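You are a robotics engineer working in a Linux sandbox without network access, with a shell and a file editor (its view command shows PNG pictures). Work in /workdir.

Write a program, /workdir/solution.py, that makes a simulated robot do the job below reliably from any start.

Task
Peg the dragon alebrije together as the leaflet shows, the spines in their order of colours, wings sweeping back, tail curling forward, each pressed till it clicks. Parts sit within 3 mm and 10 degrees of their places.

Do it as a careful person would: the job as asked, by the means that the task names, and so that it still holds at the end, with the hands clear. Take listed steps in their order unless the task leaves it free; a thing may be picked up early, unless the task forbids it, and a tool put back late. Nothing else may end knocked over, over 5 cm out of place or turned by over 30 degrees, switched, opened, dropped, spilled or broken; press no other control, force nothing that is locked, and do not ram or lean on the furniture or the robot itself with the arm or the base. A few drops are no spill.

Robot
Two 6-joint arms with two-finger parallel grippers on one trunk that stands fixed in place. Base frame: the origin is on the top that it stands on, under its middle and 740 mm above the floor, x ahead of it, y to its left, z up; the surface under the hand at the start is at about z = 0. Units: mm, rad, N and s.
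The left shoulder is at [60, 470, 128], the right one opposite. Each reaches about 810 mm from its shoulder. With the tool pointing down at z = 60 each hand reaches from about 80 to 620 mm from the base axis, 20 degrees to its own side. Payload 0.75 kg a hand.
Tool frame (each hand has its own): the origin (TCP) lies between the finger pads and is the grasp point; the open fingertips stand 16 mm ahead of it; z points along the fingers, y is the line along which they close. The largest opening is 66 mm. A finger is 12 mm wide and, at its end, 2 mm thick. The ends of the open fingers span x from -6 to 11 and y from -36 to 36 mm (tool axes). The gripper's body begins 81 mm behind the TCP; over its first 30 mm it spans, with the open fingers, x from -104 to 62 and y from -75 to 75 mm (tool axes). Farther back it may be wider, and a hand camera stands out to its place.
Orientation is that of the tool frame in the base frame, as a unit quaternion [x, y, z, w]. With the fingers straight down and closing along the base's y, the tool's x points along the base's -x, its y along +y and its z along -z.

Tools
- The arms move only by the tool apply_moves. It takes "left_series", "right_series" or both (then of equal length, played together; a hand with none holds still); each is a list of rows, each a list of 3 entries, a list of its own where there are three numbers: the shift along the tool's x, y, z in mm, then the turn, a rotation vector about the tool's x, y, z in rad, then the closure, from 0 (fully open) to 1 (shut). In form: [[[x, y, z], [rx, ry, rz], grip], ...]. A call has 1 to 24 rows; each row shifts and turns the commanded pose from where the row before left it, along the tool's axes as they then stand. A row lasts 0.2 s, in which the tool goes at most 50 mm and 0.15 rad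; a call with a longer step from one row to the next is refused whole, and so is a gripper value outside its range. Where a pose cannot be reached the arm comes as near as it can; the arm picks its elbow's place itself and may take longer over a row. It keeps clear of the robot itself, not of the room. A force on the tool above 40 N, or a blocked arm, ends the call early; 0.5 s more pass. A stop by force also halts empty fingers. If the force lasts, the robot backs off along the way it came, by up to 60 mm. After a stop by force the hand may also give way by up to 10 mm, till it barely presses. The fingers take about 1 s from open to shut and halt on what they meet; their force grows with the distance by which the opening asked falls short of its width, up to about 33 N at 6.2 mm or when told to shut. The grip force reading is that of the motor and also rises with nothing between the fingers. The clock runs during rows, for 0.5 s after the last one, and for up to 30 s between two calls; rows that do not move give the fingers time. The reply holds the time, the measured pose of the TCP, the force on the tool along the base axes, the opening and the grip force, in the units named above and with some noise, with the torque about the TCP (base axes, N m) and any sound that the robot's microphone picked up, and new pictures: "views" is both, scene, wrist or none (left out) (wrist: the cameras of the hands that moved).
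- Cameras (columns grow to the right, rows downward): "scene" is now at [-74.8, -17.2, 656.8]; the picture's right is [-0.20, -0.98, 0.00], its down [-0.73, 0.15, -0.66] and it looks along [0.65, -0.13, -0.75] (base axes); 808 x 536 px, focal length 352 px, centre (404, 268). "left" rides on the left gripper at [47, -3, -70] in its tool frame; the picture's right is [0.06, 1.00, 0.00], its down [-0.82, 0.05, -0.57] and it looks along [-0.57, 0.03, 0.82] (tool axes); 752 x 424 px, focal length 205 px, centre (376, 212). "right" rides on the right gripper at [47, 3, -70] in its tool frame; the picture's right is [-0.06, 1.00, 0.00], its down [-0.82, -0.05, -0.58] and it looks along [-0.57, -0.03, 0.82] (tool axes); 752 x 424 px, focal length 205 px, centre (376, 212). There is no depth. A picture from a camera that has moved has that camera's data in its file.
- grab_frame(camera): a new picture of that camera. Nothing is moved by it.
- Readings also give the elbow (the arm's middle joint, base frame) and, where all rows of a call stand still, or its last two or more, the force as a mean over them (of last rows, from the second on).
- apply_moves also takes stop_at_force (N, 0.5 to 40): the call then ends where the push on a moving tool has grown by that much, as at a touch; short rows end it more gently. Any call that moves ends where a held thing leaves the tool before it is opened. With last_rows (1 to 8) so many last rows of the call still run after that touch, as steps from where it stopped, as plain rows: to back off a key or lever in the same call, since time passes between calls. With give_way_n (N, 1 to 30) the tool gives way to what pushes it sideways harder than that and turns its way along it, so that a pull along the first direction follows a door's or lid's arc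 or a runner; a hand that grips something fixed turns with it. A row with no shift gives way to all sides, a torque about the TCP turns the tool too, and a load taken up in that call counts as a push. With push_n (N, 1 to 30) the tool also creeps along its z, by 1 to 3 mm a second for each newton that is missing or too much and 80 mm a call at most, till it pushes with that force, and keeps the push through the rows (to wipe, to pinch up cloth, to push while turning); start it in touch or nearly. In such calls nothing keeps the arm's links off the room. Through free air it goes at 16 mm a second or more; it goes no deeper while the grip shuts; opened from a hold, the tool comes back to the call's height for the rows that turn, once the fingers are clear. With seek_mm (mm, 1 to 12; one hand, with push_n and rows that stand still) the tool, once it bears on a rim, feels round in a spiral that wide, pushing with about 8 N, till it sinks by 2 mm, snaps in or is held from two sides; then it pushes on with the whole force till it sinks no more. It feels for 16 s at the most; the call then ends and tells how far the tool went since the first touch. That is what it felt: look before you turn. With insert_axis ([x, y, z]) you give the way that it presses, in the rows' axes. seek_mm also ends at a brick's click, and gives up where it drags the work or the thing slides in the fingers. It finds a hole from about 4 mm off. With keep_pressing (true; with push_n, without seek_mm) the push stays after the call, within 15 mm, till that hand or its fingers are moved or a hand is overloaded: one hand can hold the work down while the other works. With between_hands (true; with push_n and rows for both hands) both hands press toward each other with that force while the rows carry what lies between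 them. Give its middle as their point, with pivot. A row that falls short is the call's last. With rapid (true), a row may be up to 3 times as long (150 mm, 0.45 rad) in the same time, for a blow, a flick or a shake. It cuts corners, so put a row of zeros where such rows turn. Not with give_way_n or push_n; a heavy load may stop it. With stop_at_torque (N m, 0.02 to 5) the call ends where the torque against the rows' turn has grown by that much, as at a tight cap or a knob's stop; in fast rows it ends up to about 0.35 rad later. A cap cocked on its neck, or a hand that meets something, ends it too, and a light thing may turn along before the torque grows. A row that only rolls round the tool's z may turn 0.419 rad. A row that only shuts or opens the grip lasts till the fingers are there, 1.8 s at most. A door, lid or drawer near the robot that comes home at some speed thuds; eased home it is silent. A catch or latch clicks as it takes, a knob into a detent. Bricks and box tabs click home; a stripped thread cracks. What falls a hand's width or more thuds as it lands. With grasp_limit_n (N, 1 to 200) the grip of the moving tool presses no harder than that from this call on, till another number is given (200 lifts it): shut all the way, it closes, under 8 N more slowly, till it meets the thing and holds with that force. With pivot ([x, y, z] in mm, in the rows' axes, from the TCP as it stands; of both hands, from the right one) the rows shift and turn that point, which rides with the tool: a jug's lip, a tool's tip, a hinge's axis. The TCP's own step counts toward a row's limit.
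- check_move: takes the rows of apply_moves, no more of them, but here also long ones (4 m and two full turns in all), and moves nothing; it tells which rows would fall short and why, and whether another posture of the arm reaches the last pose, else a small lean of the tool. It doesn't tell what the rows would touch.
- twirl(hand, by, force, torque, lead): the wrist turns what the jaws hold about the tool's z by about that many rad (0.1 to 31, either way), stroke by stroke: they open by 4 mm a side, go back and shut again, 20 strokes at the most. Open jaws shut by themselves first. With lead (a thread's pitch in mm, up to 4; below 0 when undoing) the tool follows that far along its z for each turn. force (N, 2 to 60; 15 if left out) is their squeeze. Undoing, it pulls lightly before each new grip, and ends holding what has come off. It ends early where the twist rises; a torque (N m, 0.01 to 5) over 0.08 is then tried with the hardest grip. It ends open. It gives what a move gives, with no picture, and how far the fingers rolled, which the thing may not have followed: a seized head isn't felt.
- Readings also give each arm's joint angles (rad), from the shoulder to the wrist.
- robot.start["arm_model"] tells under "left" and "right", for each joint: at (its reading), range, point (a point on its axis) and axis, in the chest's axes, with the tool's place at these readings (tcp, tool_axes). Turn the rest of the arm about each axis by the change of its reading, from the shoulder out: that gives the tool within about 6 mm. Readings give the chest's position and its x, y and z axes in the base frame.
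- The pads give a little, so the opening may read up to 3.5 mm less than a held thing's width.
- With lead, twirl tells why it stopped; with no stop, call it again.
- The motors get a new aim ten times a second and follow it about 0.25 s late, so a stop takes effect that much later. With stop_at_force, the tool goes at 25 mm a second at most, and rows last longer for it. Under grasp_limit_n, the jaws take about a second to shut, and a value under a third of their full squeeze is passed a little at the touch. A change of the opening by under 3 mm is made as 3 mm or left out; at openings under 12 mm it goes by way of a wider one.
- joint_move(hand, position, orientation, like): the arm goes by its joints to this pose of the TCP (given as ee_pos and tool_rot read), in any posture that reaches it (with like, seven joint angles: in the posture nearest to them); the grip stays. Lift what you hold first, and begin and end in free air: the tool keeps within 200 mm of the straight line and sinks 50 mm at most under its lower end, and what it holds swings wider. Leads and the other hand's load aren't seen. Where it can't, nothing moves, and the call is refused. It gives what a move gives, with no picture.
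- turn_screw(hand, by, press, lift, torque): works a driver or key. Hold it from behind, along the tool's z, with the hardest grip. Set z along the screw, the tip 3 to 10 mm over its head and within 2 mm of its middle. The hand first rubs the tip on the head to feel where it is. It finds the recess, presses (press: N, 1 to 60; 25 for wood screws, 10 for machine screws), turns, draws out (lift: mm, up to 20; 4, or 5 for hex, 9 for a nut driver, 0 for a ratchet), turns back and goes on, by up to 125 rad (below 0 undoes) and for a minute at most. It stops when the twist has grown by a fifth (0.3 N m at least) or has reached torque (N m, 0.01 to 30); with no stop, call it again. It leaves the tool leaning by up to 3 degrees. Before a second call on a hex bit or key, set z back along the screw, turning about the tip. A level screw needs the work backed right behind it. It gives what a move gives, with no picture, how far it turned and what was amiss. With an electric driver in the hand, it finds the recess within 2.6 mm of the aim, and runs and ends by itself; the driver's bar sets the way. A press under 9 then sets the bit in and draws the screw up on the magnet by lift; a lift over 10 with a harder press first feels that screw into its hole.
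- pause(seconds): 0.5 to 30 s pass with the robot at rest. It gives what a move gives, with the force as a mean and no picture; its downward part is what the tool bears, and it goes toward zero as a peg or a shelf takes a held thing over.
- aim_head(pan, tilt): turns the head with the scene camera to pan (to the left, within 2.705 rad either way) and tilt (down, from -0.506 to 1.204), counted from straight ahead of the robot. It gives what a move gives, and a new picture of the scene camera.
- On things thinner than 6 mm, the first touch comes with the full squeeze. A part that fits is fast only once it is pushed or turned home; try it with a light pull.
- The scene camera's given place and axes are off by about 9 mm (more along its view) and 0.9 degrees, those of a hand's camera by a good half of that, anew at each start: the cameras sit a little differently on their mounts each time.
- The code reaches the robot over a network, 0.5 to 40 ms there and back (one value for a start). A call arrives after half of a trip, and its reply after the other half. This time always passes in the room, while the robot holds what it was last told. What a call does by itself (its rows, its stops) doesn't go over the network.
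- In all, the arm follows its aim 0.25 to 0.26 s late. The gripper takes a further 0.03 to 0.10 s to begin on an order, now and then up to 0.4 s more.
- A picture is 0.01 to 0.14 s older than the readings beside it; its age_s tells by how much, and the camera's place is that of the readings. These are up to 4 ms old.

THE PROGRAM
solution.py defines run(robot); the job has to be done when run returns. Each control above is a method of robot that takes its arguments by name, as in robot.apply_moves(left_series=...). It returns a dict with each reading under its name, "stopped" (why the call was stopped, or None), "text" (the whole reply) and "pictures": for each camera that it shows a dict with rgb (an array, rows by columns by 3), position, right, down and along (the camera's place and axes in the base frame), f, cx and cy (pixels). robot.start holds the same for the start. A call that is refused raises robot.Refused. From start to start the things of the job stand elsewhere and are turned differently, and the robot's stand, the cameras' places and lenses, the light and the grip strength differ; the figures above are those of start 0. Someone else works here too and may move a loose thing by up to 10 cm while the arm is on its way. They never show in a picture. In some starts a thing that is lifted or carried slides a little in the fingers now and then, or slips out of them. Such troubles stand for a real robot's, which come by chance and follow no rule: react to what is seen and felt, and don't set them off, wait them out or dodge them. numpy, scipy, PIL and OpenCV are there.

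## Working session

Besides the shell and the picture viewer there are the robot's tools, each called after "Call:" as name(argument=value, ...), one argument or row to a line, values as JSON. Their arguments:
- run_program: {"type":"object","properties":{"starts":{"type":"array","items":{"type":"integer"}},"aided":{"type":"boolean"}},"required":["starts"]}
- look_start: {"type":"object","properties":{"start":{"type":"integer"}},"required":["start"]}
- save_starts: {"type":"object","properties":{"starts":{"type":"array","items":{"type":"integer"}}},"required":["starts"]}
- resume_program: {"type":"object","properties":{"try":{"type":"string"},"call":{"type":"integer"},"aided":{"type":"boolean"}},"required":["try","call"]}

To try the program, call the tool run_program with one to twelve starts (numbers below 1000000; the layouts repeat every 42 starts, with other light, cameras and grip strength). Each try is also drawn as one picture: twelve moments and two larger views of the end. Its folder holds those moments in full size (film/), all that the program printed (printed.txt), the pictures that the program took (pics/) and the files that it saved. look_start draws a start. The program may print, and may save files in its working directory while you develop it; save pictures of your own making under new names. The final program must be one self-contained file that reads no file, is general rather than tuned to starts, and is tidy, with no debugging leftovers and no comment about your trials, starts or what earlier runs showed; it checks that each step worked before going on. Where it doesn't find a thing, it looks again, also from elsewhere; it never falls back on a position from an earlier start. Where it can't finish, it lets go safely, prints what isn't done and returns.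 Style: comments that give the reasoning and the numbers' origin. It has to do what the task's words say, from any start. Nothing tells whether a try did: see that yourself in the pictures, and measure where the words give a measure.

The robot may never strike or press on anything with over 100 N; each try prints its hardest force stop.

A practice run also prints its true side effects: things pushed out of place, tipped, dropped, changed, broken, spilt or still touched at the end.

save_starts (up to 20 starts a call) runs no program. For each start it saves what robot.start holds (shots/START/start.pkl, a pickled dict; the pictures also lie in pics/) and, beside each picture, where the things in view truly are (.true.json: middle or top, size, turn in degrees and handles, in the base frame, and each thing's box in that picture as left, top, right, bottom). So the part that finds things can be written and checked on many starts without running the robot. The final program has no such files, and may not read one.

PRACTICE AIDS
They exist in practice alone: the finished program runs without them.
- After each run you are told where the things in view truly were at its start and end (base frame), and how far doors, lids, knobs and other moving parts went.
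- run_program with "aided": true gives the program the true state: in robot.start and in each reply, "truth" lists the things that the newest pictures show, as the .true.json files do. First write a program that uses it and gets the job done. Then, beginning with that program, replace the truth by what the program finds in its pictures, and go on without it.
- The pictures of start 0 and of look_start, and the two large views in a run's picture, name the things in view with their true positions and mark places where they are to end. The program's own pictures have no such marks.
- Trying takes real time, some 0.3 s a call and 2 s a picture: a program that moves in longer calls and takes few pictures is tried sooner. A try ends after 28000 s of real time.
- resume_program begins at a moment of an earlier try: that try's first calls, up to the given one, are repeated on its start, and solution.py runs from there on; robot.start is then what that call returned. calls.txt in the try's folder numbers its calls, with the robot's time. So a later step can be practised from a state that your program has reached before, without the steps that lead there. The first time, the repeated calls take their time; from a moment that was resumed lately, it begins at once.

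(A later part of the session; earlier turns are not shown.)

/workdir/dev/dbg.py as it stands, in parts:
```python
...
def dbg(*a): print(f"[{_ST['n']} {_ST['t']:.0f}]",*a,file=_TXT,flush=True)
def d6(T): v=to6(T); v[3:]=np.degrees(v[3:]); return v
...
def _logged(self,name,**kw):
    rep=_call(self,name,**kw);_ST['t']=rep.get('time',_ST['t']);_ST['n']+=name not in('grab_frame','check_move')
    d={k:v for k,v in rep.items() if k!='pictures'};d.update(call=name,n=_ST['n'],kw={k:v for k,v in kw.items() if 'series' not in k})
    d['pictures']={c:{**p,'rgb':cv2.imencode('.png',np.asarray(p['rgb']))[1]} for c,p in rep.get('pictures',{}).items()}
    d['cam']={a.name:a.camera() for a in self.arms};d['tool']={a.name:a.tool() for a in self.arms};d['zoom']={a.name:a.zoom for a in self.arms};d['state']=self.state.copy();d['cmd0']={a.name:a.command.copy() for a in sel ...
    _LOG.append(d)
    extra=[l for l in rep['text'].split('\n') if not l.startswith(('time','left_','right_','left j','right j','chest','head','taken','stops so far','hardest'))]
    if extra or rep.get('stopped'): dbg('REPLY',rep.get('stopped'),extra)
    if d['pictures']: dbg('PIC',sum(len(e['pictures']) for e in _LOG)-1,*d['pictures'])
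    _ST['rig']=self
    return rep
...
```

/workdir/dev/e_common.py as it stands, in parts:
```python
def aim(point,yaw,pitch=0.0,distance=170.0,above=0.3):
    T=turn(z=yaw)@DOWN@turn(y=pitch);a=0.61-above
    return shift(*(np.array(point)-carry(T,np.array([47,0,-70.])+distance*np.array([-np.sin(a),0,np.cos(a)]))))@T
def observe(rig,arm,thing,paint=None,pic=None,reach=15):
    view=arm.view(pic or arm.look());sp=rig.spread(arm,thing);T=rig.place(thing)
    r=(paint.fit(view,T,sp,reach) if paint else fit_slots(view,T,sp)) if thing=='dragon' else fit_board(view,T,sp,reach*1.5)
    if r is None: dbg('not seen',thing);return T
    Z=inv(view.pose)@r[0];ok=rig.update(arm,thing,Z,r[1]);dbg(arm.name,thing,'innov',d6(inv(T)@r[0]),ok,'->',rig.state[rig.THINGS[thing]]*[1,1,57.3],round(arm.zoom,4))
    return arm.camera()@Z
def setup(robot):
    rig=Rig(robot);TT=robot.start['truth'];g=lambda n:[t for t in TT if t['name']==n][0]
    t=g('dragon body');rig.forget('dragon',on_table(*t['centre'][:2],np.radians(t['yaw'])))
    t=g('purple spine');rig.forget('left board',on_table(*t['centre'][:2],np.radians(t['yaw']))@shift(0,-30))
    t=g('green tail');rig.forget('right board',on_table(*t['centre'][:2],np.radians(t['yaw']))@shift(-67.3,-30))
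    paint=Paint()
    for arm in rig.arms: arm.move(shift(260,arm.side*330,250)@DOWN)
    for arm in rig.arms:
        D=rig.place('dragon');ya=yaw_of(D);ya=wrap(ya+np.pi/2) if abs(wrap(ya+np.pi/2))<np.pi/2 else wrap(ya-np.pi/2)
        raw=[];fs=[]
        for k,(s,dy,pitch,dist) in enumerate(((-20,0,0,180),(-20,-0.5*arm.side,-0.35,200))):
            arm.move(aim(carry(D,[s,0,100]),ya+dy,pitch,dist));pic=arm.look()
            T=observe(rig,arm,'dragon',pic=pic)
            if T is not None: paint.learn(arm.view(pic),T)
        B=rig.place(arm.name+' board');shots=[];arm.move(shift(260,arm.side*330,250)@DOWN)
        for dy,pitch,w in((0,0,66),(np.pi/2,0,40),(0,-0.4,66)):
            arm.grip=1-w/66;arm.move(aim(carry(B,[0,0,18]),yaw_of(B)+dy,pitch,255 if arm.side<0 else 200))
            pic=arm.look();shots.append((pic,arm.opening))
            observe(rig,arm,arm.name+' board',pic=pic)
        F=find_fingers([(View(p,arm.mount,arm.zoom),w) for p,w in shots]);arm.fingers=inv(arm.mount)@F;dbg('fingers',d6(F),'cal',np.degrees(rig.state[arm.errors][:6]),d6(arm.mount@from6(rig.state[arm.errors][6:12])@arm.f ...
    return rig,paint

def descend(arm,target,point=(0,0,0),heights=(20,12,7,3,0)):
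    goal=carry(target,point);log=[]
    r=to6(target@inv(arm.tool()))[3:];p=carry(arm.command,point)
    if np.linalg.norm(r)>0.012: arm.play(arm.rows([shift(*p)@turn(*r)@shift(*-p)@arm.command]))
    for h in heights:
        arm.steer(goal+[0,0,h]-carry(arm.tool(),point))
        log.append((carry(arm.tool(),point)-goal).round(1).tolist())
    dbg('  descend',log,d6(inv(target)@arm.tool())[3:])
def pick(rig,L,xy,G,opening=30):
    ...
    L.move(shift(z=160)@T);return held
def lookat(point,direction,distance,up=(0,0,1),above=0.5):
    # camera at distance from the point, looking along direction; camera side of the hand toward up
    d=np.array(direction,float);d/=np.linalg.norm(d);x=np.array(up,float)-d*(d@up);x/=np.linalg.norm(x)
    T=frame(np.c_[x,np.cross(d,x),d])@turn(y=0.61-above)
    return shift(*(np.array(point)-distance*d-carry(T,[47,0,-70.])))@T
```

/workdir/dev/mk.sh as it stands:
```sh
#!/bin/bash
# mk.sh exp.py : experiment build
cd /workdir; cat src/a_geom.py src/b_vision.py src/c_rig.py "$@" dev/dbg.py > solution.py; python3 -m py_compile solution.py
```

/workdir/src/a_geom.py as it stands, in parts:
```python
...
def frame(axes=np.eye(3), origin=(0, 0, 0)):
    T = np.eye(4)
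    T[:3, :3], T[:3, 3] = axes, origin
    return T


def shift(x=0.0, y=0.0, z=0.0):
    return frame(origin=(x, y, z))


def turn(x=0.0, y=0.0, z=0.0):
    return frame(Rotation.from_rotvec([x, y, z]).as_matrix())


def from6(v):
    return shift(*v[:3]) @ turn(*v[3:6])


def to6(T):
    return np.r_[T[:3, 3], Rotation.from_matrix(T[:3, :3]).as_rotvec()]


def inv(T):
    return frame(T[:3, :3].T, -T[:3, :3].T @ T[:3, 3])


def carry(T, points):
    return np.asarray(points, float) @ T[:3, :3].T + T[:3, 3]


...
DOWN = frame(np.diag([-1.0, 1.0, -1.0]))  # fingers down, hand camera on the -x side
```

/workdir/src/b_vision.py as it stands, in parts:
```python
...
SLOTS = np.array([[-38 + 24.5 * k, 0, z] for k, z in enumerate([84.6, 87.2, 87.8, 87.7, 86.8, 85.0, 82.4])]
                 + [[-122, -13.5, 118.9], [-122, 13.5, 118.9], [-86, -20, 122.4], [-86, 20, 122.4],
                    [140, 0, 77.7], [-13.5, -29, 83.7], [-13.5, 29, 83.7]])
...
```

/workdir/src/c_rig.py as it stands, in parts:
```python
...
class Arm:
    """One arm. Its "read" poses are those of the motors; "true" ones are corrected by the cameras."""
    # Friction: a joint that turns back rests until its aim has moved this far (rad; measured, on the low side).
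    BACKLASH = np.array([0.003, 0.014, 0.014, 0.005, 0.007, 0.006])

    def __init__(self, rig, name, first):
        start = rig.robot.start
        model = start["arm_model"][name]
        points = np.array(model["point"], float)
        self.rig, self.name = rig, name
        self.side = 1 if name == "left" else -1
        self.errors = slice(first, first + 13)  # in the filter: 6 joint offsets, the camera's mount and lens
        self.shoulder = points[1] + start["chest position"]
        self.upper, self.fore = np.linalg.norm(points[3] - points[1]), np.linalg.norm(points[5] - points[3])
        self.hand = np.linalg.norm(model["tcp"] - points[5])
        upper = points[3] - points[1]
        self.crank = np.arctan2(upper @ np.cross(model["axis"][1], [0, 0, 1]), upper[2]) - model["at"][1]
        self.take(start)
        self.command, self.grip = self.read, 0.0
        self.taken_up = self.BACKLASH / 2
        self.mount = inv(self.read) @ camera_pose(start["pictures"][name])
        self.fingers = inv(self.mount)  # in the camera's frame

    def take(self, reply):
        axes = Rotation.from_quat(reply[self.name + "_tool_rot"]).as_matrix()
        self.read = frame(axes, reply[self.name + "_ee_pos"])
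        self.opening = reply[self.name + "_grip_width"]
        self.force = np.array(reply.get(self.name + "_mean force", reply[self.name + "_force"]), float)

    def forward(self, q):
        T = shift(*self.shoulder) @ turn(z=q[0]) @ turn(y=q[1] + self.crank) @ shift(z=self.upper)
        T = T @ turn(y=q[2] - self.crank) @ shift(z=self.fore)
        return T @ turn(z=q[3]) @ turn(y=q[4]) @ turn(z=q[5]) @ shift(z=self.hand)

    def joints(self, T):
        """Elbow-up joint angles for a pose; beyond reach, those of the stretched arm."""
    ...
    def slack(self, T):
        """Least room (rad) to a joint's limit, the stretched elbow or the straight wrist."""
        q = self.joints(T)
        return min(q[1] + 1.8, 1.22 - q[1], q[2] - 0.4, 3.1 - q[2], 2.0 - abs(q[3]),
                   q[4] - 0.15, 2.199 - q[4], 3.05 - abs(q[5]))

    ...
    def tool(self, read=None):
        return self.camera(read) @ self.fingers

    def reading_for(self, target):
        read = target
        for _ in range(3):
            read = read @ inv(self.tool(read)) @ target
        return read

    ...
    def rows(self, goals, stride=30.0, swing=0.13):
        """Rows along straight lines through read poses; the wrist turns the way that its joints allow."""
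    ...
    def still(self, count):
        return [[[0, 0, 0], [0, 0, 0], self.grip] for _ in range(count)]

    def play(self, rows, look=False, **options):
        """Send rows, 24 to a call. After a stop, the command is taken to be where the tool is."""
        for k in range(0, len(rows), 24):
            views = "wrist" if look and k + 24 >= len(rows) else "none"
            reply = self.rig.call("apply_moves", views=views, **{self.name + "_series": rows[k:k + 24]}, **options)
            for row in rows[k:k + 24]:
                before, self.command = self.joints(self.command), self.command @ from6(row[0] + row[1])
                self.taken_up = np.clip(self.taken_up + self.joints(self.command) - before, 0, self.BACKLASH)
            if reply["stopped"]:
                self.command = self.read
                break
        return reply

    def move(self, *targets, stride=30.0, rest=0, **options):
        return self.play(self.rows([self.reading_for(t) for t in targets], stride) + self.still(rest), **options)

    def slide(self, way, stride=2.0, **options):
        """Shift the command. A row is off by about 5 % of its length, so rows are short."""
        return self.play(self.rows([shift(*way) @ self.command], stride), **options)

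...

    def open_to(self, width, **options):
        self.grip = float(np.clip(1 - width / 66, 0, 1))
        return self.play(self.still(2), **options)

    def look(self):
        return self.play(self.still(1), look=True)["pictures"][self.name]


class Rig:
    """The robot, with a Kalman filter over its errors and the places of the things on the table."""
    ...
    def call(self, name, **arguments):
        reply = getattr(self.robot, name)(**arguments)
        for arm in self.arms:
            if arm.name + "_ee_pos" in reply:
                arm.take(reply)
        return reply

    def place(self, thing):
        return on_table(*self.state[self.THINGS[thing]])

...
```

```bash
cd /workdir; cat runs/019*/dbg.txt | head -c 9000
```

```text
[7 11] zero
[7 11]     Ft  -0.2  -0.4  -0.1  -0.1  -0.3
[7 11]     Fr -12.2 -11.8 -10.8 -10.4  -9.6
[7 11]     Fz  -5.1  -4.6  -4.3  -4.3  -3.8
[7 11]     pt  -1.7  -1.7  -1.7  -1.6  -1.7
[7 11]     pr  -1.2  -1.2  -1.1  -1.0  -0.9
[7 11]     pz   2.9   3.0   3.0   3.0   3.0
[15 18] rotz
[15 18]     Ft  -0.7  -0.7  -1.1  -0.1  -0.4  -0.4   0.2   0.1
[15 18]     Fr -14.2 -12.2  -7.9   0.8   5.5  -4.0   9.4   9.1
[15 18]     Fz  -5.1  -3.7  -1.4   1.7   4.3  -0.5   5.6   6.6
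[15 18]     pt  -2.0  -1.8  -1.5  -1.9  -1.4  -1.1  -0.9  -0.9
[15 18]     pr  -1.8  -1.7  -1.6   0.3  -0.2  -0.3   0.1   0.2
[15 18]     pz   4.0   4.0   4.0   3.8   3.2   3.1   3.0   2.8
[23 26] 0.1
[23 26]     Ft   1.0   0.2   0.6   0.5   0.0  -0.8  -0.5   0.3
[23 26]     Fr   8.6   4.4   4.3  -2.8 -10.1   1.2   0.2  -0.2
[23 26]     Fz   4.8   1.8   2.3  -0.9  -5.1   1.2  -0.2  -0.2
[23 26]     pt  -0.8  -0.8  -0.8  -0.8  -0.9  -0.8  -0.8  -0.8
[23 26]     pr   0.1   0.0   0.0  -0.2  -0.6  -0.4  -0.5  -0.5
[23 26]     pz   2.5   2.4   2.3   2.2   2.4   2.5   2.4   2.4
[31 33] 1
[31 33]     Ft  -0.2  -0.2   0.3  -0.4   1.4  -0.7   0.1  -0.2
[31 33]     Fr  11.4   2.3  -0.3   0.7   0.8  -4.0   1.9  -3.9
[31 33]     Fz   5.9   3.0   0.3   1.4   1.2  -1.0   2.5  -1.2
[31 33]     pt  -0.7  -0.7  -0.7  -0.7  -0.7  -0.6  -0.6  -0.6
[31 33]     pr  -0.2  -0.3  -0.3  -0.3  -0.4  -0.4  -0.4  -0.4
[31 33]     pz   2.3   2.1   2.0   2.0   2.0   1.9   1.9   1.8
[39 41] 5
[39 41]     Ft  -0.3   0.4   0.0  -0.4   0.2   0.7  -0.2   1.2
[39 41]     Fr  -4.1  -8.7  -4.9  -5.7  10.6  -3.0  -3.5  -8.5
[39 41]     Fz  -1.3  -4.3  -2.1  -1.5   6.4  -2.1  -1.4  -3.4
[39 41]     pt   0.2   0.4   0.8   0.8   0.7   0.4   0.4   0.8
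[39 41]     pr  -0.3  -0.3  -0.2  -0.2   0.5  -0.5  -0.5  -0.6
[39 41]     pz   1.9   1.9   2.6   2.6   1.4   0.7   0.7   0.8
[47 53] 5+still
[47 53]     Ft   0.3   0.4   0.1   0.5   0.3   0.7   0.4   0.3
[47 53]     Fr  -1.9  -8.3   0.3   4.2   6.5   4.2   5.8  -2.5
[47 53]     Fz  -0.6  -3.6   0.4   2.4   3.5   1.5   2.7  -2.3
[47 53]     pt   0.7  -0.5  -0.2   0.2   0.5   0.0  -0.7  -0.7
[47 53]     pr  -0.5  -0.2  -0.1   0.0   0.0  -0.1  -0.0  -0.4
[47 53]     pz   0.8   0.9   0.9   1.1  -0.2  -0.6  -0.4  -0.4
[55 89] 10x0.5
[55 89]     Ft  -0.3  -0.3   0.3  -0.6  -0.3   0.4   1.2   0.2
[55 89]     Fr   1.1  -7.0 -11.6  10.2  -6.3   6.7  13.5 -11.2
[55 89]     Fz   2.4  -3.2  -4.9   6.5  -3.8   4.2   6.4  -5.8
[55 89]     pt   0.5   1.5   1.0   1.2   1.3   1.8  -0.2   0.5
[55 89]     pr  -0.4  -0.4  -0.3   0.5  -0.1   0.1   0.3   0.3
[55 89]     pz   1.1   1.4   1.5   2.6   0.8   1.8   0.9   2.6
[63 97] 25
[63 97]     Ft   0.4  -0.3  -1.0  -1.0  -0.8  -0.6  -1.8  -0.2
[63 97]     Fr  -2.2  -8.4  -1.7   3.0   0.7  11.9   2.0 -13.9
[63 97]     Fz  -0.4  -2.3   1.8   3.4   0.3   7.1   2.1  -4.9
[63 97]     pt  -2.0  -1.4  -2.3  -0.9  -0.3   0.2  -0.9  -0.5
[63 97]     pr   0.5   0.3   0.3   0.4   0.3  -0.2  -0.4  -0.3
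[63 97]     pz   2.3   2.3   2.3   2.2   2.0  -0.3  -0.3   3.9
[79 110] joint
[79 110]     Ft   0.0  -0.0   0.9  -0.3   0.1  -0.4   0.5   0.7
[79 110]     Fr -11.6 -11.2 -11.0 -11.8 -11.0 -12.2 -10.3 -13.3
[79 110]     Fz  -5.5  -4.7  -5.5  -4.4  -4.5  -5.1  -5.8  -4.0
[79 110]     pt   0.3   0.4   0.4   0.3   0.3   0.2   0.2   0.3
[79 110]     pr  -1.2  -1.3  -0.9  -0.9  -1.3  -1.1  -1.3  -0.8
[79 110]     pz   9.3   9.4   9.9  10.1   9.5   9.5   9.6  10.5
```

```bash
cd /workdir
cat > dev/e7.py <<'EOF'
def run(robot):
    rig=Rig(robot);L,R=rig.arms;rng=np.random.default_rng(1);last={}
    R.play(R.rows([shift(260,-330,300)@DOWN]))
    top=shift(60,470)@turn(z=-1.15)@shift(480,0,140+60)@turn(z=1.57)@DOWN
    last=L.play(L.rows([shift(z=20)@top,top],8)+L.still(2));A=L
    def jm(q):
        nonlocal last
        T=A.forward(q);t=last['time']
        last=rig.call('joint_move',hand=A.name,position=T[:3,3].tolist(),orientation=Rotation.from_matrix(T[:3,:3]).as_quat().tolist(),like=list(last[A.name+'_joint angles']))
        A.command=T;return last['time']-t
    I=lambda v:' '.join('%5.1f'%(x*1e3) for x in v)
    q=A.joints(top);dbg('lag0',I(q-A.joints(A.read)),A.force)
    def go(tag,e):
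        nonlocal q
        q=q+np.array(e)*1e-3;a=A.joints(A.read);t=jm(q);dbg(tag,e,'t%.1f'%t,'dq',I(A.joints(A.read)-a),'lag',I(q-A.joints(A.read)),A.force.round(0))
    for k in range(3): go('same',[0]*6)
    for e in (40,-40,40,5,5,5,5,-60,40): go('sh',[0,e,0,0,0,0])
    for e in (30,-30,30,4,4,4,-40,30): go('el',[0,0,e,0,0,0])
    for e in (15,-15,15,1,1,1,1,1,1,-20,15): go('waist',[e,0,0,0,0,0])
    for e in (25,-25,25,2,2,2,2,2,2,-35,25): go('pitch',[0,0,0,0,e,0])
    for e in (25,-25,25,2,2,2,2,2,2,-35,25): go('roll',[0,0,0,e,0,0])
    a=A.read;last=A.play(A.still(2));dbg('still',d6(inv(a)@A.read),A.force)
    a=A.read;last=A.play([[[0,0,0.1],[0,0,0],0.0]]);dbg('tiny',d6(inv(a)@A.read),A.force,I(q-A.joints(A.read)))
    go('same',[0]*6)
    for k in range(2):
        a=A.read;last=A.play(A.still(2),push_n=2);dbg('push',d6(inv(a)@A.read),A.force,last['text'][-200:])
        go('same',[0]*6)
EOF
dev/mk.sh dev/e7.py
```

```text
(no output)
```

Call:
run_program(
  starts=[3],
  aided=true,
)

```text
start 3: the program ran to its end; ended at 52 s after 62 calls; force stops 0; side effects: none; picture: runs/020_start3/film.png
truly, at the start (base frame, mm): dragon body middle [241.0, -11.0, 62.0], turned -166.0 degrees; red spine middle [277.0, 299.0, 28.0], turned -76.0 degrees; orange spine middle [225.0, 260.0, 31.0], turned -76.0 degrees; yellow spine middle [301.0, 202.0, 34.0], turned -76.0 degrees; green spine middle [249.0, 163.0, 35.0], turned -76.0 degrees; blue spine middle [212.0, 308.0, 34.0], turned -76.0 degrees; purple spine middle [289.0, 250.0, 31.0], turned -76.0 degrees; pink spine middle [237.0, 211.0, 28.0], turned -76.0 degrees; white horn middle [209.0, -376.0, 34.0], turned -59.0 degrees; yellow ear middle [158.0, -291.0, 39.0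], turned -59.0 degrees; orange wing middle [208.0, -298.0, 56.0], turned -59.0 degrees; white horn middle [235.0, -419.0, 34.0], turned -59.0 degrees; yellow ear middle [183.0, -334.0, 39.0], turned -59.0 degrees; orange wing middle [243.0, -277.0, 56.0], turned -59.0 degrees; green tail middle [287.0, -379.0, 63.0], turned -59.0 degrees; spine drying board middle [260.0, 243.0, 9.0], turned -76.0 degrees
truly, at the end (base frame, mm): dragon body middle [241.0, -11.0, 62.0], turned -166.0 degrees; red spine middle [277.0, 299.0, 28.0], turned -76.0 degrees; orange spine middle [225.0, 260.0, 31.0], turned -76.0 degrees; yellow spine middle [301.0, 202.0, 34.0], turned -76.0 degrees; green spine middle [249.0, 163.0, 35.0], turned -76.0 degrees; blue spine middle [212.0, 308.0, 34.0], turned -76.0 degrees; purple spine middle [289.0, 250.0, 31.0], turned -76.0 degrees; pink spine middle [237.0, 211.0, 28.0], turned -76.0 degrees; white horn middle [209.0, -376.0, 34.0], turned -59.0 degrees; yellow ear middle [158.0, -291.0, 39.0], turned -59.0 degrees; orange wing middle [208.0, -298.0, 56.0], turned -59.0 degrees; white horn middle [235.0, -419.0, 34.0], turned -59.0 degrees; yellow ear middle [183.0, -334.0, 39.0], turned -59.0 degrees; orange wing middle [243.0, -277.0, 56.0], turned -59.0 degrees; green tail middle [287.0, -379.0, 63.0], turned -59.0 degrees; spine drying board middle [260.0, 243.0, 9.0], turned -76.0 degrees
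```

```bash
cd /workdir; cat runs/020*/dbg.txt | head -c 9000
```

```text
[2 6] lag0  -3.5  -1.8   5.3  -3.5  -0.6  -0.7 [ 2.81 -5.49  4.5 ]
[3 7] same [0, 0, 0, 0, 0, 0] t0.7 dq  -0.6   4.7   3.8   0.2   1.7  -0.6 lag  -2.9  -6.6   1.5  -3.7  -2.3  -0.1 [ 1. -3.  4.]
[4 8] same [0, 0, 0, 0, 0, 0] t0.8 dq  -0.4  -0.5   2.8  -2.0  -1.9  -0.6 lag  -2.5  -6.0  -1.3  -1.7  -0.4   0.4 [ 1. -1.  3.]
[5 8] same [0, 0, 0, 0, 0, 0] t0.7 dq  -0.0  -0.1   0.8   0.0  -0.7   2.0 lag  -2.5  -6.0  -2.1  -1.7   0.3  -1.5 [ 1. -1.  3.]
[6 9] sh [0, 40, 0, 0, 0, 0] t0.8 dq  -1.4  37.3   0.9  -0.3  -1.3  -1.4 lag  -1.1  -3.2  -3.0  -1.4   1.6  -0.1 [ 2. -2.  4.]
[7 10] sh [0, -40, 0, 0, 0, 0] t0.8 dq  -0.1  -7.8  -0.1  -1.3   2.0  -0.2 lag  -1.0 -35.5  -2.9  -0.1  -0.5   0.1 [ 4. -9. -0.]
[8 11] sh [0, 40, 0, 0, 0, 0] t0.7 dq  -0.1   9.3   0.0   0.1   0.8  -0.1 lag  -0.9  -4.8  -3.0  -0.3  -1.3   0.2 [ 1. -0.  4.]
[9 12] sh [0, 5, 0, 0, 0, 0] t0.8 dq   0.1   9.2   2.1   0.6   0.9   0.2 lag  -1.0  -9.0  -5.0  -0.8  -2.2   0.0 [-3.  9. -2.]
[10 12] sh [0, 5, 0, 0, 0, 0] t0.7 dq   0.1   0.6   0.3  -0.4  -2.8   0.1 lag  -1.1  -4.6  -5.3  -0.4   0.6  -0.1 [ 1. -3.  4.]
[11 13] sh [0, 5, 0, 0, 0, 0] t0.8 dq   0.3   3.3   5.0  -1.1  -4.0  -0.2 lag  -1.4  -2.9 -10.3   0.7   4.6   0.1 [-3.  7. -2.]
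[12 14] sh [0, 5, 0, 0, 0, 0] t0.7 dq   0.0   8.1  -3.8   0.6   7.9   0.0 lag  -1.4  -6.0  -6.5   0.1  -3.3   0.1 [-2.  3.  1.]
[13 15] sh [0, -60, 0, 0, 0, 0] t0.8 dq  -0.5 -35.0  -0.8  -0.6  -5.1  -0.1 lag  -0.9 -31.0  -5.7   0.7   1.8   0.2 [  6. -13.   2.]
[14 15] sh [0, 40, 0, 0, 0, 0] t0.8 dq  -0.5   8.3   3.7   1.7  -4.2  -0.4 lag  -0.4   0.7  -9.4  -1.0   6.0   0.6 [ 0. -0.  4.]
[15 16] el [0, 0, 30, 0, 0, 0] t0.7 dq   0.6   9.5  20.2  -0.7   5.3   0.2 lag  -1.0  -8.8   0.4  -0.3   0.7   0.4 [ 1. -3.  4.]
[16 17] el [0, 0, -30, 0, 0, 0] t0.8 dq  -0.3  -0.4 -10.4  -0.2   0.7  -0.3 lag  -0.7  -8.4 -19.2  -0.1   0.0   0.8 [-5. 10. -4.]
[17 18] el [0, 0, 30, 0, 0, 0] t0.7 dq   0.7   1.2  12.7  -0.9   0.6   0.7 lag  -1.4  -9.6  -1.9   0.8  -0.6   0.1 [ 2. -4.  4.]
[18 18] el [0, 0, 4, 0, 0, 0] t0.8 dq  -0.6  -0.5   2.2  -0.0  -1.7  -0.6 lag  -0.9  -9.1  -0.0   0.9   1.1   0.6 [ 2. -3.  4.]
[19 19] el [0, 0, 4, 0, 0, 0] t0.7 dq   0.2   0.2  10.9  -0.3  -2.8   0.2 lag  -1.1  -9.2  -6.9   1.1   3.9   0.4 [ 2. -6.  4.]
[20 20] el [0, 0, 4, 0, 0, 0] t0.7 dq  -0.3  -0.7   2.5   1.9  -2.2  -0.2 lag  -0.9  -8.5  -5.4  -0.8   6.1   0.6 [ 1. -4.  2.]
[21 21] el [0, 0, -40, 0, 0, 0] t0.8 dq   0.9  -0.1 -27.1  -0.6   4.8   0.9 lag  -1.8  -8.4 -18.4  -0.2   1.3  -0.3 [-4. 10. -4.]
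[22 21] el [0, 0, 30, 0, 0, 0] t0.8 dq  -1.0   2.4  15.3  -0.1   0.7   1.0 lag  -0.8 -10.8  -3.7  -0.1   0.6  -1.3 [ 3. -6.  4.]
[23 22] waist [15, 0, 0, 0, 0, 0] t0.7 dq  10.2  -2.2   5.2   1.2   0.9  -1.9 lag   3.9  -8.6  -8.9  -1.3  -0.3   0.6 [-3.  6. -1.]
[24 23] waist [-15, 0, 0, 0, 0, 0] t0.8 dq -10.4   1.9  -2.4   1.5   0.2  -0.1 lag  -0.7 -10.5  -6.5  -2.8  -0.4   0.7 [-1.  2.  1.]
[25 24] waist [15, 0, 0, 0, 0, 0] t0.7 dq  10.4   0.0  -0.3  -1.5   0.7   0.1 lag   3.9 -10.5  -6.2  -1.3  -1.2   0.6 [-1.  1.  1.]
[26 24] waist [1, 0, 0, 0, 0, 0] t0.8 dq   0.3   0.7  -0.9   0.0   0.1   0.3 lag   4.6 -11.2  -5.3  -1.3  -1.3   0.3 [ 1. -4.  3.]
[27 25] waist [1, 0, 0, 0, 0, 0] t0.7 dq   2.0   0.1   0.6   0.1  -0.7   0.1 lag   3.6 -11.3  -5.9  -1.4  -0.6   0.2 [-1.  0. -0.]
[28 26] waist [1, 0, 0, 0, 0, 0] t0.7 dq   0.0   0.0   0.0   0.0   0.0   0.0 lag   4.6 -11.3  -5.9  -1.4  -0.6   0.2 [-1.  0.  1.]
[29 27] waist [1, 0, 0, 0, 0, 0] t0.8 dq   1.3  -1.0   1.7   0.1  -0.7   1.4 lag   4.3 -10.2  -7.6  -1.5   0.0  -1.2 [ 0. -0.  2.]
[30 27] waist [1, 0, 0, 0, 0, 0] t0.7 dq   0.7   0.2  -0.3  -0.0   0.2  -1.7 lag   4.6 -10.4  -7.2  -1.5  -0.2   0.6 [0. 0. 1.]
[31 28] waist [1, 0, 0, 0, 0, 0] t0.7 dq   0.2   0.2   0.0   0.0  -0.2   0.2 lag   5.4 -10.6  -7.3  -1.5   0.0   0.4 [-1. -0.  2.]
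[32 29] waist [-20, 0, 0, 0, 0, 0] t0.8 dq -13.4   0.3   0.2   1.3  -0.9  -0.8 lag  -1.2 -10.9  -7.5  -2.8   1.0   1.2 [ 1. -2.  2.]
[33 30] waist [15, 0, 0, 0, 0, 0] t0.7 dq  11.3  -0.9   1.4  -1.8  -2.0   1.0 lag   2.5 -10.0  -8.8  -1.0   3.0   0.1 [ 2. -5.  3.]
[34 30] pitch [0, 0, 0, 0, 25, 0] t0.8 dq  -0.1   0.4  -0.4   1.4  24.4   1.5 lag   2.6 -10.4  -8.4  -2.3   3.6  -1.4 [-3.  6. -2.]
[35 31] pitch [0, 0, 0, 0, -25, 0] t0.7 dq  -0.5   1.2  -1.9  -1.1 -13.4  -0.1 lag   3.1 -11.6  -6.5  -1.2  -7.9  -1.3 [-2.  5. -2.]
[36 32] pitch [0, 0, 0, 0, 25, 0] t0.8 dq  -0.3   0.8  -1.6   1.9  19.0  -0.6 lag   3.4 -12.4  -4.9  -3.1  -1.9  -0.7 [-5. 10. -2.]
[37 32] pitch [0, 0, 0, 0, 2, 0] t0.7 dq   0.0   0.0   0.0   0.0   0.0   0.0 lag   3.4 -12.4  -4.9  -3.1   0.1  -0.7 [ 2. -4.  2.]
[38 33] pitch [0, 0, 0, 0, 2, 0] t0.8 dq   0.0   0.0   0.3  -0.0  -0.3  -0.0 lag   3.4 -12.4  -5.2  -3.1   2.4  -0.7 [ 2. -5.  3.]
[39 34] pitch [0, 0, 0, 0, 2, 0] t0.7 dq   0.1  -0.4   1.0   0.0  -0.6   0.1 lag   3.3 -12.0  -6.1  -3.1   5.0  -0.8 [ 1. -4.  3.]
[40 35] pitch [0, 0, 0, 0, 2, 0] t0.7 dq   2.1  -1.6   2.8  -3.8   8.0   3.9 lag   1.1 -10.4  -8.9   0.6  -1.0  -4.7 [-5.  9. -4.]
[41 36] pitch [0, 0, 0, 0, 2, 0] t0.8 dq   0.2   0.2  -0.3   0.0   0.1   0.2 lag   1.0 -10.5  -8.6   0.6   0.9  -4.8 [-5.  9. -4.]
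[42 36] pitch [0, 0, 0, 0, 2, 0] t0.7 dq  -0.1   0.4  -0.6  -0.0   0.2  -0.1 lag   1.0 -10.9  -8.0   0.6   2.6  -4.8 [-1.  3.  0.]
[43 37] pitch [0, 0, 0, 0, -35, 0] t0.8 dq  -0.9   0.9  -0.8  -0.1 -26.8  -4.9 lag   2.0 -11.8  -7.2   0.7  -5.6   0.1 [-2.  5.  0.]
[44 38] pitch [0, 0, 0, 0, 25, 0] t0.7 dq  -0.2  -1.0   1.4   0.6  11.7  -0.2 lag   2.2 -10.9  -8.6   0.1   7.8   0.3 [-0.  1. -0.]
[45 38] roll [0, 0, 0, 25, 0, 0] t0.8 dq   0.2  -0.3   0.1  19.7   6.1  -0.8 lag   2.1 -10.6  -8.7   5.4   1.7   1.1 [-3.  8. -4.]
[46 39] roll [0, 0, 0, -25, 0, 0] t0.7 dq   0.9   2.4  -3.8 -16.4   0.9   0.1 lag   1.2 -13.0  -4.9  -3.1   0.8   1.0 [-1.  4. -1.]
[47 40] roll [0, 0, 0, 25, 0, 0] t0.8 dq  -1.0  -1.1   2.3  16.4  -0.7  -0.1 lag   2.1 -11.9  -7.2   5.4   1.5   1.2 [ 3. -5.  2.]
[48 41] roll [0, 0, 0, 2, 0, 0] t0.7 dq  -0.3  -0.4   0.6   1.9  -0.7  -0.2 lag   2.5 -11.5  -7.8   5.5   2.2   1.4 [ 2. -5.  2.]
[49 42] roll [0, 0, 0, 2, 0, 0] t0.8 dq   0.2  -0.2   0.7   0.1  -0.5   2.2 lag   2.2 -11.3  -8.4   7.4   2.6  -0.8 [0. 1. 0.]
[50 42] roll [0, 0, 0, 2, 0, 0] t0.7 dq   0.3  -0.2   0.8   9.2   3.5   0.8 lag   2.0 -11.1  -9.2   0.2  -0.9  -1.5 [-6. 10. -5.]
[51 43] roll [0, 0, 0, 2, 0, 0] t0.7 dq   0.2   0.2  -0.6   0.0   0.4   0.2 lag   1.8 -11.3  -8.6   2.2  -1.3  -1.7 [-2.  6. -1.]
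[52 44] roll [0, 0, 0, 2, 0, 0] t0.8 dq  -0.1   0.4  -0.6  -0.0   0.2  -0.1 lag   1.9 -11.7  -8.0   4.2  -1.6  -1.7 [-2.  5. -1.]
[53 44] roll [0, 0, 0, 2, 0, 0] t0.7 dq   0.5  -0.1  -0.5   4.0  -0.3   0.7 lag   1.4 -11.6  -7.5   2.2  -1.3  -2.4 [-2.  4. -0.]
[54 45] roll [0, 0, 0, -35, 0, 0] t0.8 dq  -0.2   0.1   0.2 -27.7  -4.3  -1.6 lag   1.5 -11.6  -7.7  -5.1   3.1  -0.8 [ 4. -6.  3.]
[55 46] roll [0, 0, 0, 25, 0, 0] t0.7 dq  -0.0  -0.2   0.2  16.5   0.4   0.8 lag   1.6 -11.4  -7.9   3.3   2.7  -1.5 [ 1. -4.  3.]
[56 47] still [-0.22 -0.01  0.11  0.    0.    0.  ] [ 1.86 -4.49  2.42]
[57 48] tiny [-0.04  0.09  0.01  0.    0.    0.  ] [ 1.9 -3.7  1.9]   1.0 -11.0  -8.9   3.3   3.3  -2.1
[58 48] same [0, 0, 0, 0, 0, 0] t0.7 dq  -0.2   1.6  -2.2   0.4   2.5  -0.1 lag   1.2 -12.6  -6.7   2.8   0.8  -2.0 [ 2. -3.  2.]
[59 49] push [ 0.21 -0.98  0.58  0.34  0.07  0.  ] [ 2.57 -5.41  3.21] 429.9]
left joints allow a turn about the tool's z of: [4.538, -1.396]
chest position: [0.1, -0.2, 127.9]
chest axes: [[1.0, 0.0, 0.0], [0.0, 1.0, 0.0], [0.0, 0.0, 1.0]]
head pan, tilt: [-0.01, 1.035]
[60 50] same [0, 0, 0, 0, 0, 0] t0.8 dq   0.1  -0.4   1.0   0.0  -0.6   0.1 lag   1.0 -11.2 -11.3   4.1   9.7  -2.0 [ 2. -3.  0.]
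[61 51] push [ 0.07  0.01  1.11 -0.22 -0.05 -0.  ] [ 2.38 -5.85  2.58] 429.9]
left joints allow a turn about the tool's z of: [4.538, -1.396]
chest position: [0.1, -0.2, 127.9]
chest axes: [[1.0, 0.0, 0.0], [0.0, 1.0, 0.0], [0.0, 0.0, 1.0]]
head pan, tilt: [-0.01, 1.035]
[62 52] same [0, 0, 0, 0, 0, 0] t0.8 dq   0.7   0.7  -0.9  -1.4   2.6   0.7 lag   0.8 -14.6  -9.8   4.8   5.4  -2.2 [-1.  3. -2.]
```

```bash
cd /workdir; cat > dev/e7.py <<'EOF'
def run(robot):
    rig=Rig(robot);L,R=rig.arms;last={}
    R.play(R.rows([shift(260,-330,300)@DOWN]))
    top=shift(60,470)@turn(z=-1.15)@shift(480,0,140+60)@turn(z=1.57)@DOWN
    last=L.play(L.rows([shift(z=20)@top,top],8)+L.still(2));A=L
    def jm(T,like):
        nonlocal last
        kw={'like':list(last[A.name+'_joint angles'])} if like else {}
        last=rig.call('joint_move',hand=A.name,position=T[:3,3].tolist(),orientation=Rotation.from_matrix(T[:3,:3]).as_quat().tolist(),**kw)
        A.command=T
    def show(name,Ts,like=False):
        o=[]
        for T in Ts:
            jm(top@T,like);F=top[:3,:3].T@L.force;p=to6(inv(top)@L.read)*[1,1,1,1e3,1e3,1e3];o.append(np.r_[F,p])
        o=np.array(o);dbg(name)
        for k,nm in enumerate(('Ft','Fr','Fz','pt','pr','pz','rx','ry')):
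            if k not in(0,2): print('   ',nm,' '.join('%5.1f'%v for v in o[:,k]),file=_TXT)
    show('same',[shift()]*4)
    show('radial .5',[shift(y=.5*k) for k in list(range(1,11))+list(range(9,-1,-1))])
    show('radial .5 like',[shift(y=.5*k) for k in list(range(1,11))+list(range(9,-1,-1))],True)
    show('tang .5',[shift(x=.5*k) for k in list(range(1,11))+list(range(9,-1,-1))])
    show('z 2',[shift(z=2*k) for k in range(1,17)])
    show('rot 2mrad',[shift(z=10)@turn(x=.002*k) for k in range(0,16)])
EOF
dev/mk.sh dev/e7.py
```

```text
(no output)
```

Call:
run_program(
  starts=[3],
  aided=true,
)

```text
start 3: the program ran to its end; ended at 77 s after 98 calls; force stops 0; side effects: none; picture: runs/021_start3/film.png
truly, at the start (base frame, mm): dragon body middle [241.0, -11.0, 62.0], turned -166.0 degrees; red spine middle [277.0, 299.0, 28.0], turned -76.0 degrees; orange spine middle [225.0, 260.0, 31.0], turned -76.0 degrees; yellow spine middle [301.0, 202.0, 34.0], turned -76.0 degrees; green spine middle [249.0, 163.0, 35.0], turned -76.0 degrees; blue spine middle [212.0, 308.0, 34.0], turned -76.0 degrees; purple spine middle [289.0, 250.0, 31.0], turned -76.0 degrees; pink spine middle [237.0, 211.0, 28.0], turned -76.0 degrees; white horn middle [209.0, -376.0, 34.0], turned -59.0 degrees; yellow ear middle [158.0, -291.0, 39.0], turned -59.0 degrees; orange wing middle [208.0, -298.0, 56.0], turned -59.0 degrees; white horn middle [235.0, -419.0, 34.0], turned -59.0 degrees; yellow ear middle [183.0, -334.0, 39.0], turned -59.0 degrees; orange wing middle [243.0, -277.0, 56.0], turned -59.0 degrees; green tail middle [287.0, -379.0, 63.0], turned -59.0 degrees; spine drying board middle [260.0, 243.0, 9.0], turned -76.0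 degrees
truly, at the end (base frame, mm): dragon body middle [241.0, -11.0, 62.0], turned -166.0 degrees; red spine middle [277.0, 299.0, 28.0], turned -76.0 degrees; orange spine middle [225.0, 260.0, 31.0], turned -76.0 degrees; yellow spine middle [301.0, 202.0, 34.0], turned -76.0 degrees; green spine middle [249.0, 163.0, 35.0], turned -76.0 degrees; blue spine middle [212.0, 308.0, 34.0], turned -76.0 degrees; purple spine middle [289.0, 250.0, 31.0], turned -76.0 degrees; pink spine middle [237.0, 211.0, 28.0], turned -76.0 degrees; white horn middle [209.0, -376.0, 34.0], turned -59.0 degrees; yellow ear middle [158.0, -291.0, 39.0], turned -59.0 degrees; orange wing middle [208.0, -298.0, 56.0], turned -59.0 degrees; white horn middle [235.0, -419.0, 34.0], turned -59.0 degrees; yellow ear middle [183.0, -334.0, 39.0], turned -59.0 degrees; orange wing middle [243.0, -277.0, 56.0], turned -59.0 degrees; green tail middle [287.0, -379.0, 63.0], turned -59.0 degrees; spine drying board middle [260.0, 243.0, 9.0], turned -76.0 degrees
```

```bash
cd /workdir; cat runs/021*/dbg.txt | head -c 9000
```

```text
[6 9] same
    Fr  -0.1   1.1  -3.8  -4.2
    pt  -1.8  -1.6  -1.3  -1.4
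    pr  -0.7  -0.6  -0.2  -0.2
    pz   3.6   3.9   4.5   4.7
    rx  -7.4  -7.4  -7.8  -7.8
    ry  -3.6  -3.6  -1.7  -1.7
[26 24] radial .5
    Fr  -3.2  -2.8  -8.2  -8.1  -7.5 -10.9 -13.3  -7.6 -14.5 -15.2 -10.1  -8.6  -0.8  -1.5   8.4   7.9   7.2  11.2  10.5  13.5
    pt  -1.3  -1.3  -1.1  -1.1  -1.0  -1.2  -1.1  -1.0  -1.2  -1.2  -1.2  -1.2  -1.2  -1.2  -0.8  -0.9  -0.9  -1.0  -0.9  -0.9
    pr  -0.1  -0.0   1.4   1.4   1.4   1.9   2.8   3.0   3.4   3.6   3.8   3.8   3.8   3.8   3.5   3.4   3.4   2.6   2.5   1.9
    pz   4.8   5.0   8.2   8.3   8.4  10.0  12.3  12.3  13.8  14.0  14.0  13.9  13.9  13.7  12.7  12.5  12.4  10.4  10.3   8.6
    rx  -9.8  -9.8 -20.0 -20.0 -20.0 -21.9 -28.2 -28.2 -30.2 -30.2 -30.2 -30.2 -30.2 -30.2 -28.2 -28.2 -28.6 -22.4 -22.4 -18.4
    ry  -2.1  -2.1  -2.2  -2.2  -2.2  -2.6  -1.9  -1.9  -2.3  -2.3  -2.3  -2.3  -2.3  -2.3  -1.9  -1.9   0.0  -0.7  -0.7   0.2
[46 38] radial .5 like
    Fr  11.8  11.6   2.7   3.1  -8.5  -8.1 -11.9 -10.9 -14.2 -15.8  -7.3  -7.6   5.6   3.7   7.9   9.4   8.4  13.2   6.0  14.3
    pt  -0.8  -0.9  -0.9  -0.9  -0.8  -0.8  -0.9  -0.8  -0.6  -0.7  -0.8  -0.8  -0.7  -0.8  -0.6  -0.7  -0.6  -0.5  -0.4  -0.8
    pr   2.1   1.9   1.8   1.8   1.9   2.0   2.6   2.6   3.3   3.8   3.9   3.9   4.0   3.9   3.5   3.4   3.4   2.4   2.4   1.7
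    pz   8.5   8.4   8.3   8.3   8.3   8.4  10.5  10.6  12.3  13.8  13.8  13.7  13.6  13.4  12.9  12.1  11.9   8.7   8.7   7.3
    rx -20.4 -20.4 -20.4 -20.4 -20.4 -20.4 -24.7 -24.7 -28.6 -30.6 -30.6 -30.6 -30.6 -30.6 -28.6 -26.7 -26.7 -20.4 -20.4 -18.4
    ry  -0.3  -0.3  -0.3  -0.3  -0.3  -0.3   0.9   0.9   0.0  -0.4  -0.4  -0.4  -0.4  -0.4   0.0   0.4   0.4  -0.3  -0.3   0.2
[66 53] tang .5
    Fr   6.5  12.6  11.8  11.4   9.1   8.1   8.5   8.8   8.4   3.2   5.5   9.4   8.3   5.4   5.4   5.8   9.0   1.6   4.8   4.9
    pt  -0.8  -0.7  -0.6  -0.6   0.8   0.8   2.0   2.3   2.3   3.5   3.5   3.5   3.5   3.5   3.4   3.4   3.4   3.1   1.5   1.5
    pr   1.7   1.6   1.5   1.4   1.6   1.5   1.4   1.3   1.3   1.2   1.2   1.2   1.2   1.2   1.1   1.1   1.1   1.0   0.8   0.8
    pz   7.3   7.4   7.3   7.3   7.2   7.2   7.2   7.2   7.2   7.2   7.2   7.2   7.2   7.2   7.2   7.3   7.3   7.3   7.4   7.5
    rx -16.5 -18.4 -16.5 -16.5 -16.5 -16.5 -16.5 -16.5 -16.5 -16.5 -16.5 -16.5 -16.5 -16.5 -16.5 -16.5 -16.5 -16.5 -16.5 -16.5
    ry   0.6   0.2   0.6   0.6   0.6   0.6   0.6   0.6   0.6   0.6   0.6   0.6   0.6   0.6   0.6   0.6   0.6   0.6   0.6   0.6
[82 65] z 2
    Fr  -3.4  -5.6  -4.0  -5.7  -5.8  -4.7  -6.9  -6.4  -7.5  -7.1  -6.0  -7.1  -7.6  -6.8  -7.8  -7.4
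    pt   1.1   1.0   1.1   1.0   0.9   0.9   0.8   0.8   0.7   0.7   0.7   0.7   0.7   0.8   0.6   0.6
    pr   0.4   0.0  -0.6  -0.1  -0.7   0.1  -0.4  -0.6  -0.1  -0.1  -0.6  -0.1  -0.4  -0.4  -0.4  -0.4
    pz   7.5   9.3  10.7  14.1  15.6  18.9  20.8  22.1  25.6  26.6  28.2  31.8  33.1  34.6  37.1  39.1
    rx -16.5 -14.1 -12.2 -16.5 -14.1 -18.4 -16.5 -14.1 -18.4 -18.4 -16.5 -18.4 -18.4 -16.5 -18.4 -16.5
    ry   0.6  -1.0  -0.5   0.6  -1.0   0.2   0.6  -1.0   0.2   0.2   0.6   0.2   0.2   0.6   0.2   0.6
[98 77] rot 2mrad
    Fr   9.2   8.2   8.5   7.4   7.6 -12.2 -11.7 -11.4 -10.4 -11.2  -9.0 -16.8 -17.0 -16.2 -15.5 -15.3
    pt   0.7   0.7   0.7   0.5   0.6   0.8   0.8   0.8   0.8   0.8   0.8   0.5   0.5   0.6   0.5   0.5
    pr   1.8   1.8   1.6   1.7   1.6  -0.7  -0.6  -0.6  -0.5  -0.5  -0.4  -1.2  -0.9  -0.8  -0.7  -0.9
    pz  22.0  21.7  21.6  21.5  21.4  22.1  22.2  22.2  22.2  22.2  22.2  26.2  26.3  26.2  26.2  26.1
    rx -26.7 -26.7 -26.7 -26.7 -26.7 -14.5 -14.5 -14.5 -14.5 -14.5 -14.5 -12.2 -12.2 -12.2 -12.2 -10.2
    ry   0.4   0.4   0.4   0.4   0.4   1.0   1.0   1.0   1.0   1.0   1.0  -0.5  -0.5  -0.5  -0.5  -0.1
```

```bash
cd /workdir
python3 - <<'EOF'
s=open('/workdir/src/c_rig.py').read()
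a=s.index('    def slide(self');b=s.index('    def open_to')
s=s[:a]+'''    def jump(self, command):
        """A short move by the joints. Unlike rows, which scatter by a millimetre, it repeats to 0.2 mm."""
        self.command = frame(command[:3, :3], command[:3, 3].round())  # the robot takes whole millimetres
        return self.rig.call("joint_move", hand=self.name, position=self.command[:3, 3].tolist(), like=self.angles,
                             orientation=Rotation.from_matrix(command[:3, :3]).as_quat().round(4).tolist())

    def lower(self, command):
        """Come down on a pose from above and from one side, so that friction leaves the same lag each time."""
        out = command[:2, 3] - self.shoulder[:2]
        self.jump(shift(*4 * np.array([out[1], -out[0]]) / np.linalg.norm(out), 16) @ command)
        self.jump(command)

    def hover(self, target, point, within):
        """Bring the tool to a true pose, with its given point (tool frame) less than so many mm off sideways."""
        command, goal, log = self.reading_for(target), carry(target, point), []
        for attempt in range(7):
            self.lower(command)
            error, tilt = goal - carry(self.tool(), point), to6(target @ inv(self.tool()))[3:]
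            log.append(error.round(1).tolist())
            if attempt < 2 and np.linalg.norm(tilt) > 0.012:
                command = frame(turn(*tilt)[:3, :3] @ command[:3, :3], self.command[:3, 3] + target[:3, 3] - self.tool()[:3, 3])
            elif np.linalg.norm(error[:2]) < within + 0.05 * attempt and abs(error[2]) < 1.5:
                break
            else:
                command = shift(*error) @ (self.command if attempt < 3 else command)
        dbg('  hover', log, np.degrees(tilt))

    def rise(self, height, **options):
        """Straight up after a descent: shoulder, elbow and wrist first turn back through their friction."""
        q = self.joints(self.command)
        self.jump(shift(z=4) @ self.forward(q + [0, -0.015, -0.018, 0, 0.008, 0]) @ inv(self.forward(q)) @ self.command)
        dbg('  rise0', self.tool()[:3, 3])
        self.jump(shift(z=14) @ self.command)
        dbg('  rise1', self.tool()[:3, 3])
        return self.play(self.rows([shift(z=height - 18) @ self.command], 20), **options)

'''+s[b:]
s=s.replace('''    # Friction: a joint that turns back rests until its aim has moved this far (rad; measured, on the low side).
    BACKLASH = np.array([0.003, 0.014, 0.014, 0.005, 0.007, 0.006])
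''','').replace('''        self.taken_up = self.BACKLASH / 2
''','').replace('''                before, self.command = self.joints(self.command), self.command @ from6(row[0] + row[1])
                self.taken_up = np.clip(self.taken_up + self.joints(self.command) - before, 0, self.BACKLASH)
''','''                self.command = self.command @ from6(row[0] + row[1])
''').replace('''        self.opening = reply[self.name + "_grip_width"]
''','''        self.opening, self.angles = reply[self.name + "_grip_width"], list(reply[self.name + "_joint angles"])
''').replace('''        return self.play(self.still(1), look=True)["pictures"][self.name]''','''        return self.play(self.still(1), look=True)["pictures"][self.name]''')
open('/workdir/src/c_rig.py','w').write(s)
s=open('/workdir/dev/dbg.py').read()
s=s.replace("'stops so far','hardest'","'stops so far','hardest','left joints','right joints'")
open('/workdir/dev/dbg.py','w').write(s)
s=open('/workdir/dev/e_common.py').read()
a=s.index('def descend');b=s.index('def lookat')
s=s[:a]+'''def pick(rig,L,xy,G,opening=30,clear=130):
    name=L.name+' board';B=rig.place(name);L.open_to(opening);part=B@shift(*xy,18)
    L.move(shift(z=clear)@part@G,shift(z=50)@part@G,rest=1);B=observe(rig,L,name);part=B@shift(*xy,18)
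    L.hover(part@G,[0,0,0],0.9)
    held=inv(L.tool())@part;L.open_to(0);dbg('closed',L.opening,L.force,d6(G@held),d6(inv(part@G)@L.tool()),L.tool()[:3,3])
    held=inv(G)@shift(*(to6(G@held)[:3]*[1,0,1]))
    L.rise(clear+20);return held
def put(rig,L,paint,slot,held,flip=np.eye(4),clear=75,forces=(8,13,18,24,30),helper=None):
    D=rig.place('dragon');tip=carry(held,[0,0,-14])
    S=lambda:D@shift(*SLOTS[slot])
    tgt=lambda x,y,h:S()@shift(x,y,h+14)@flip@inv(held)
    rep=lambda:carry(inv(S()),carry(L.tool(),tip))
    L.move(tgt(0,0,clear),tgt(0,0,28),rest=1)
    for x,y in ((0,0),(0,0),(1.7,0),(-1.7,0),(0,1.7),(0,-1.7)):
        D=observe(rig,L,'dragon',paint)
        L.hover(tgt(x,y,3),tip,0.55);c=L.command;p0=rep()
        if helper: helper.look()
        L.jump(shift(z=-(p0[2]+6.5))@c);p1=rep();f1=L.force
        L.jump(shift(z=-3)@L.command);p2=rep();dbg('PECK',slot,(x,y),p0,p1,p2,f1,L.force)
        if helper: helper.look()
        if p2[2]<-4.5: break
        L.rise(25)
    else: return False
    c=L.command
    for f in forces:
        r=L.play(L.still(6),push_n=f);dbg('press',f,rep(),L.force,L.opening)
        if 'snap' in r['text']: break
    L.jump(shift(z=min(0,max(rep()[2],-15)-p2[2]))@c);dbg('unload',rep(),L.force);L.open_to(26);dbg('open',rep(),L.force)
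    L.rise(clear);return True
'''+s[b:]
s=s.replace("for k,(s,dy,pitch,dist) in enumerate(((-20,0,0,180),(-20,-0.5*arm.side,-0.35,200))):\n            arm.move(aim(carry(D,[s,0,100]),ya+dy,pitch,dist));","for k,(s,dy,pitch,dist) in enumerate(((-20,0,0,180),(-20,-0.5*arm.side,-0.35,200))):\n            V=aim(carry(D,[s,0,100]),ya+dy,pitch,dist)\n            while arm.slack(V)<0.1: V=shift(0,arm.side*10,-3)@V\n            arm.move(V);")
open('/workdir/dev/e_common.py','w').write(s)
EOF
cat > dev/e8.py <<'EOF'
SP=[(-50,30),(-25,-30),(50,30),(75,-30),(-75,-30),(0,30),(25,-30)]
def run(robot):
    rig,paint=setup(robot);L,R=rig.arms
    R.move(shift(230,-330,230)@DOWN)
    G=shift(z=21)@DOWN@shift(-2.5,0,0)
    for slot,xy in enumerate(SP):
        dbg('==== slot',slot)
        held=pick(rig,L,xy,G)
        if not put(rig,L,paint,slot,held): break
    L.move(shift(230,330,230)@DOWN)
EOF
dev/mk.sh dev/e_common.py dev/e8.py
```

```text
(no output)
```

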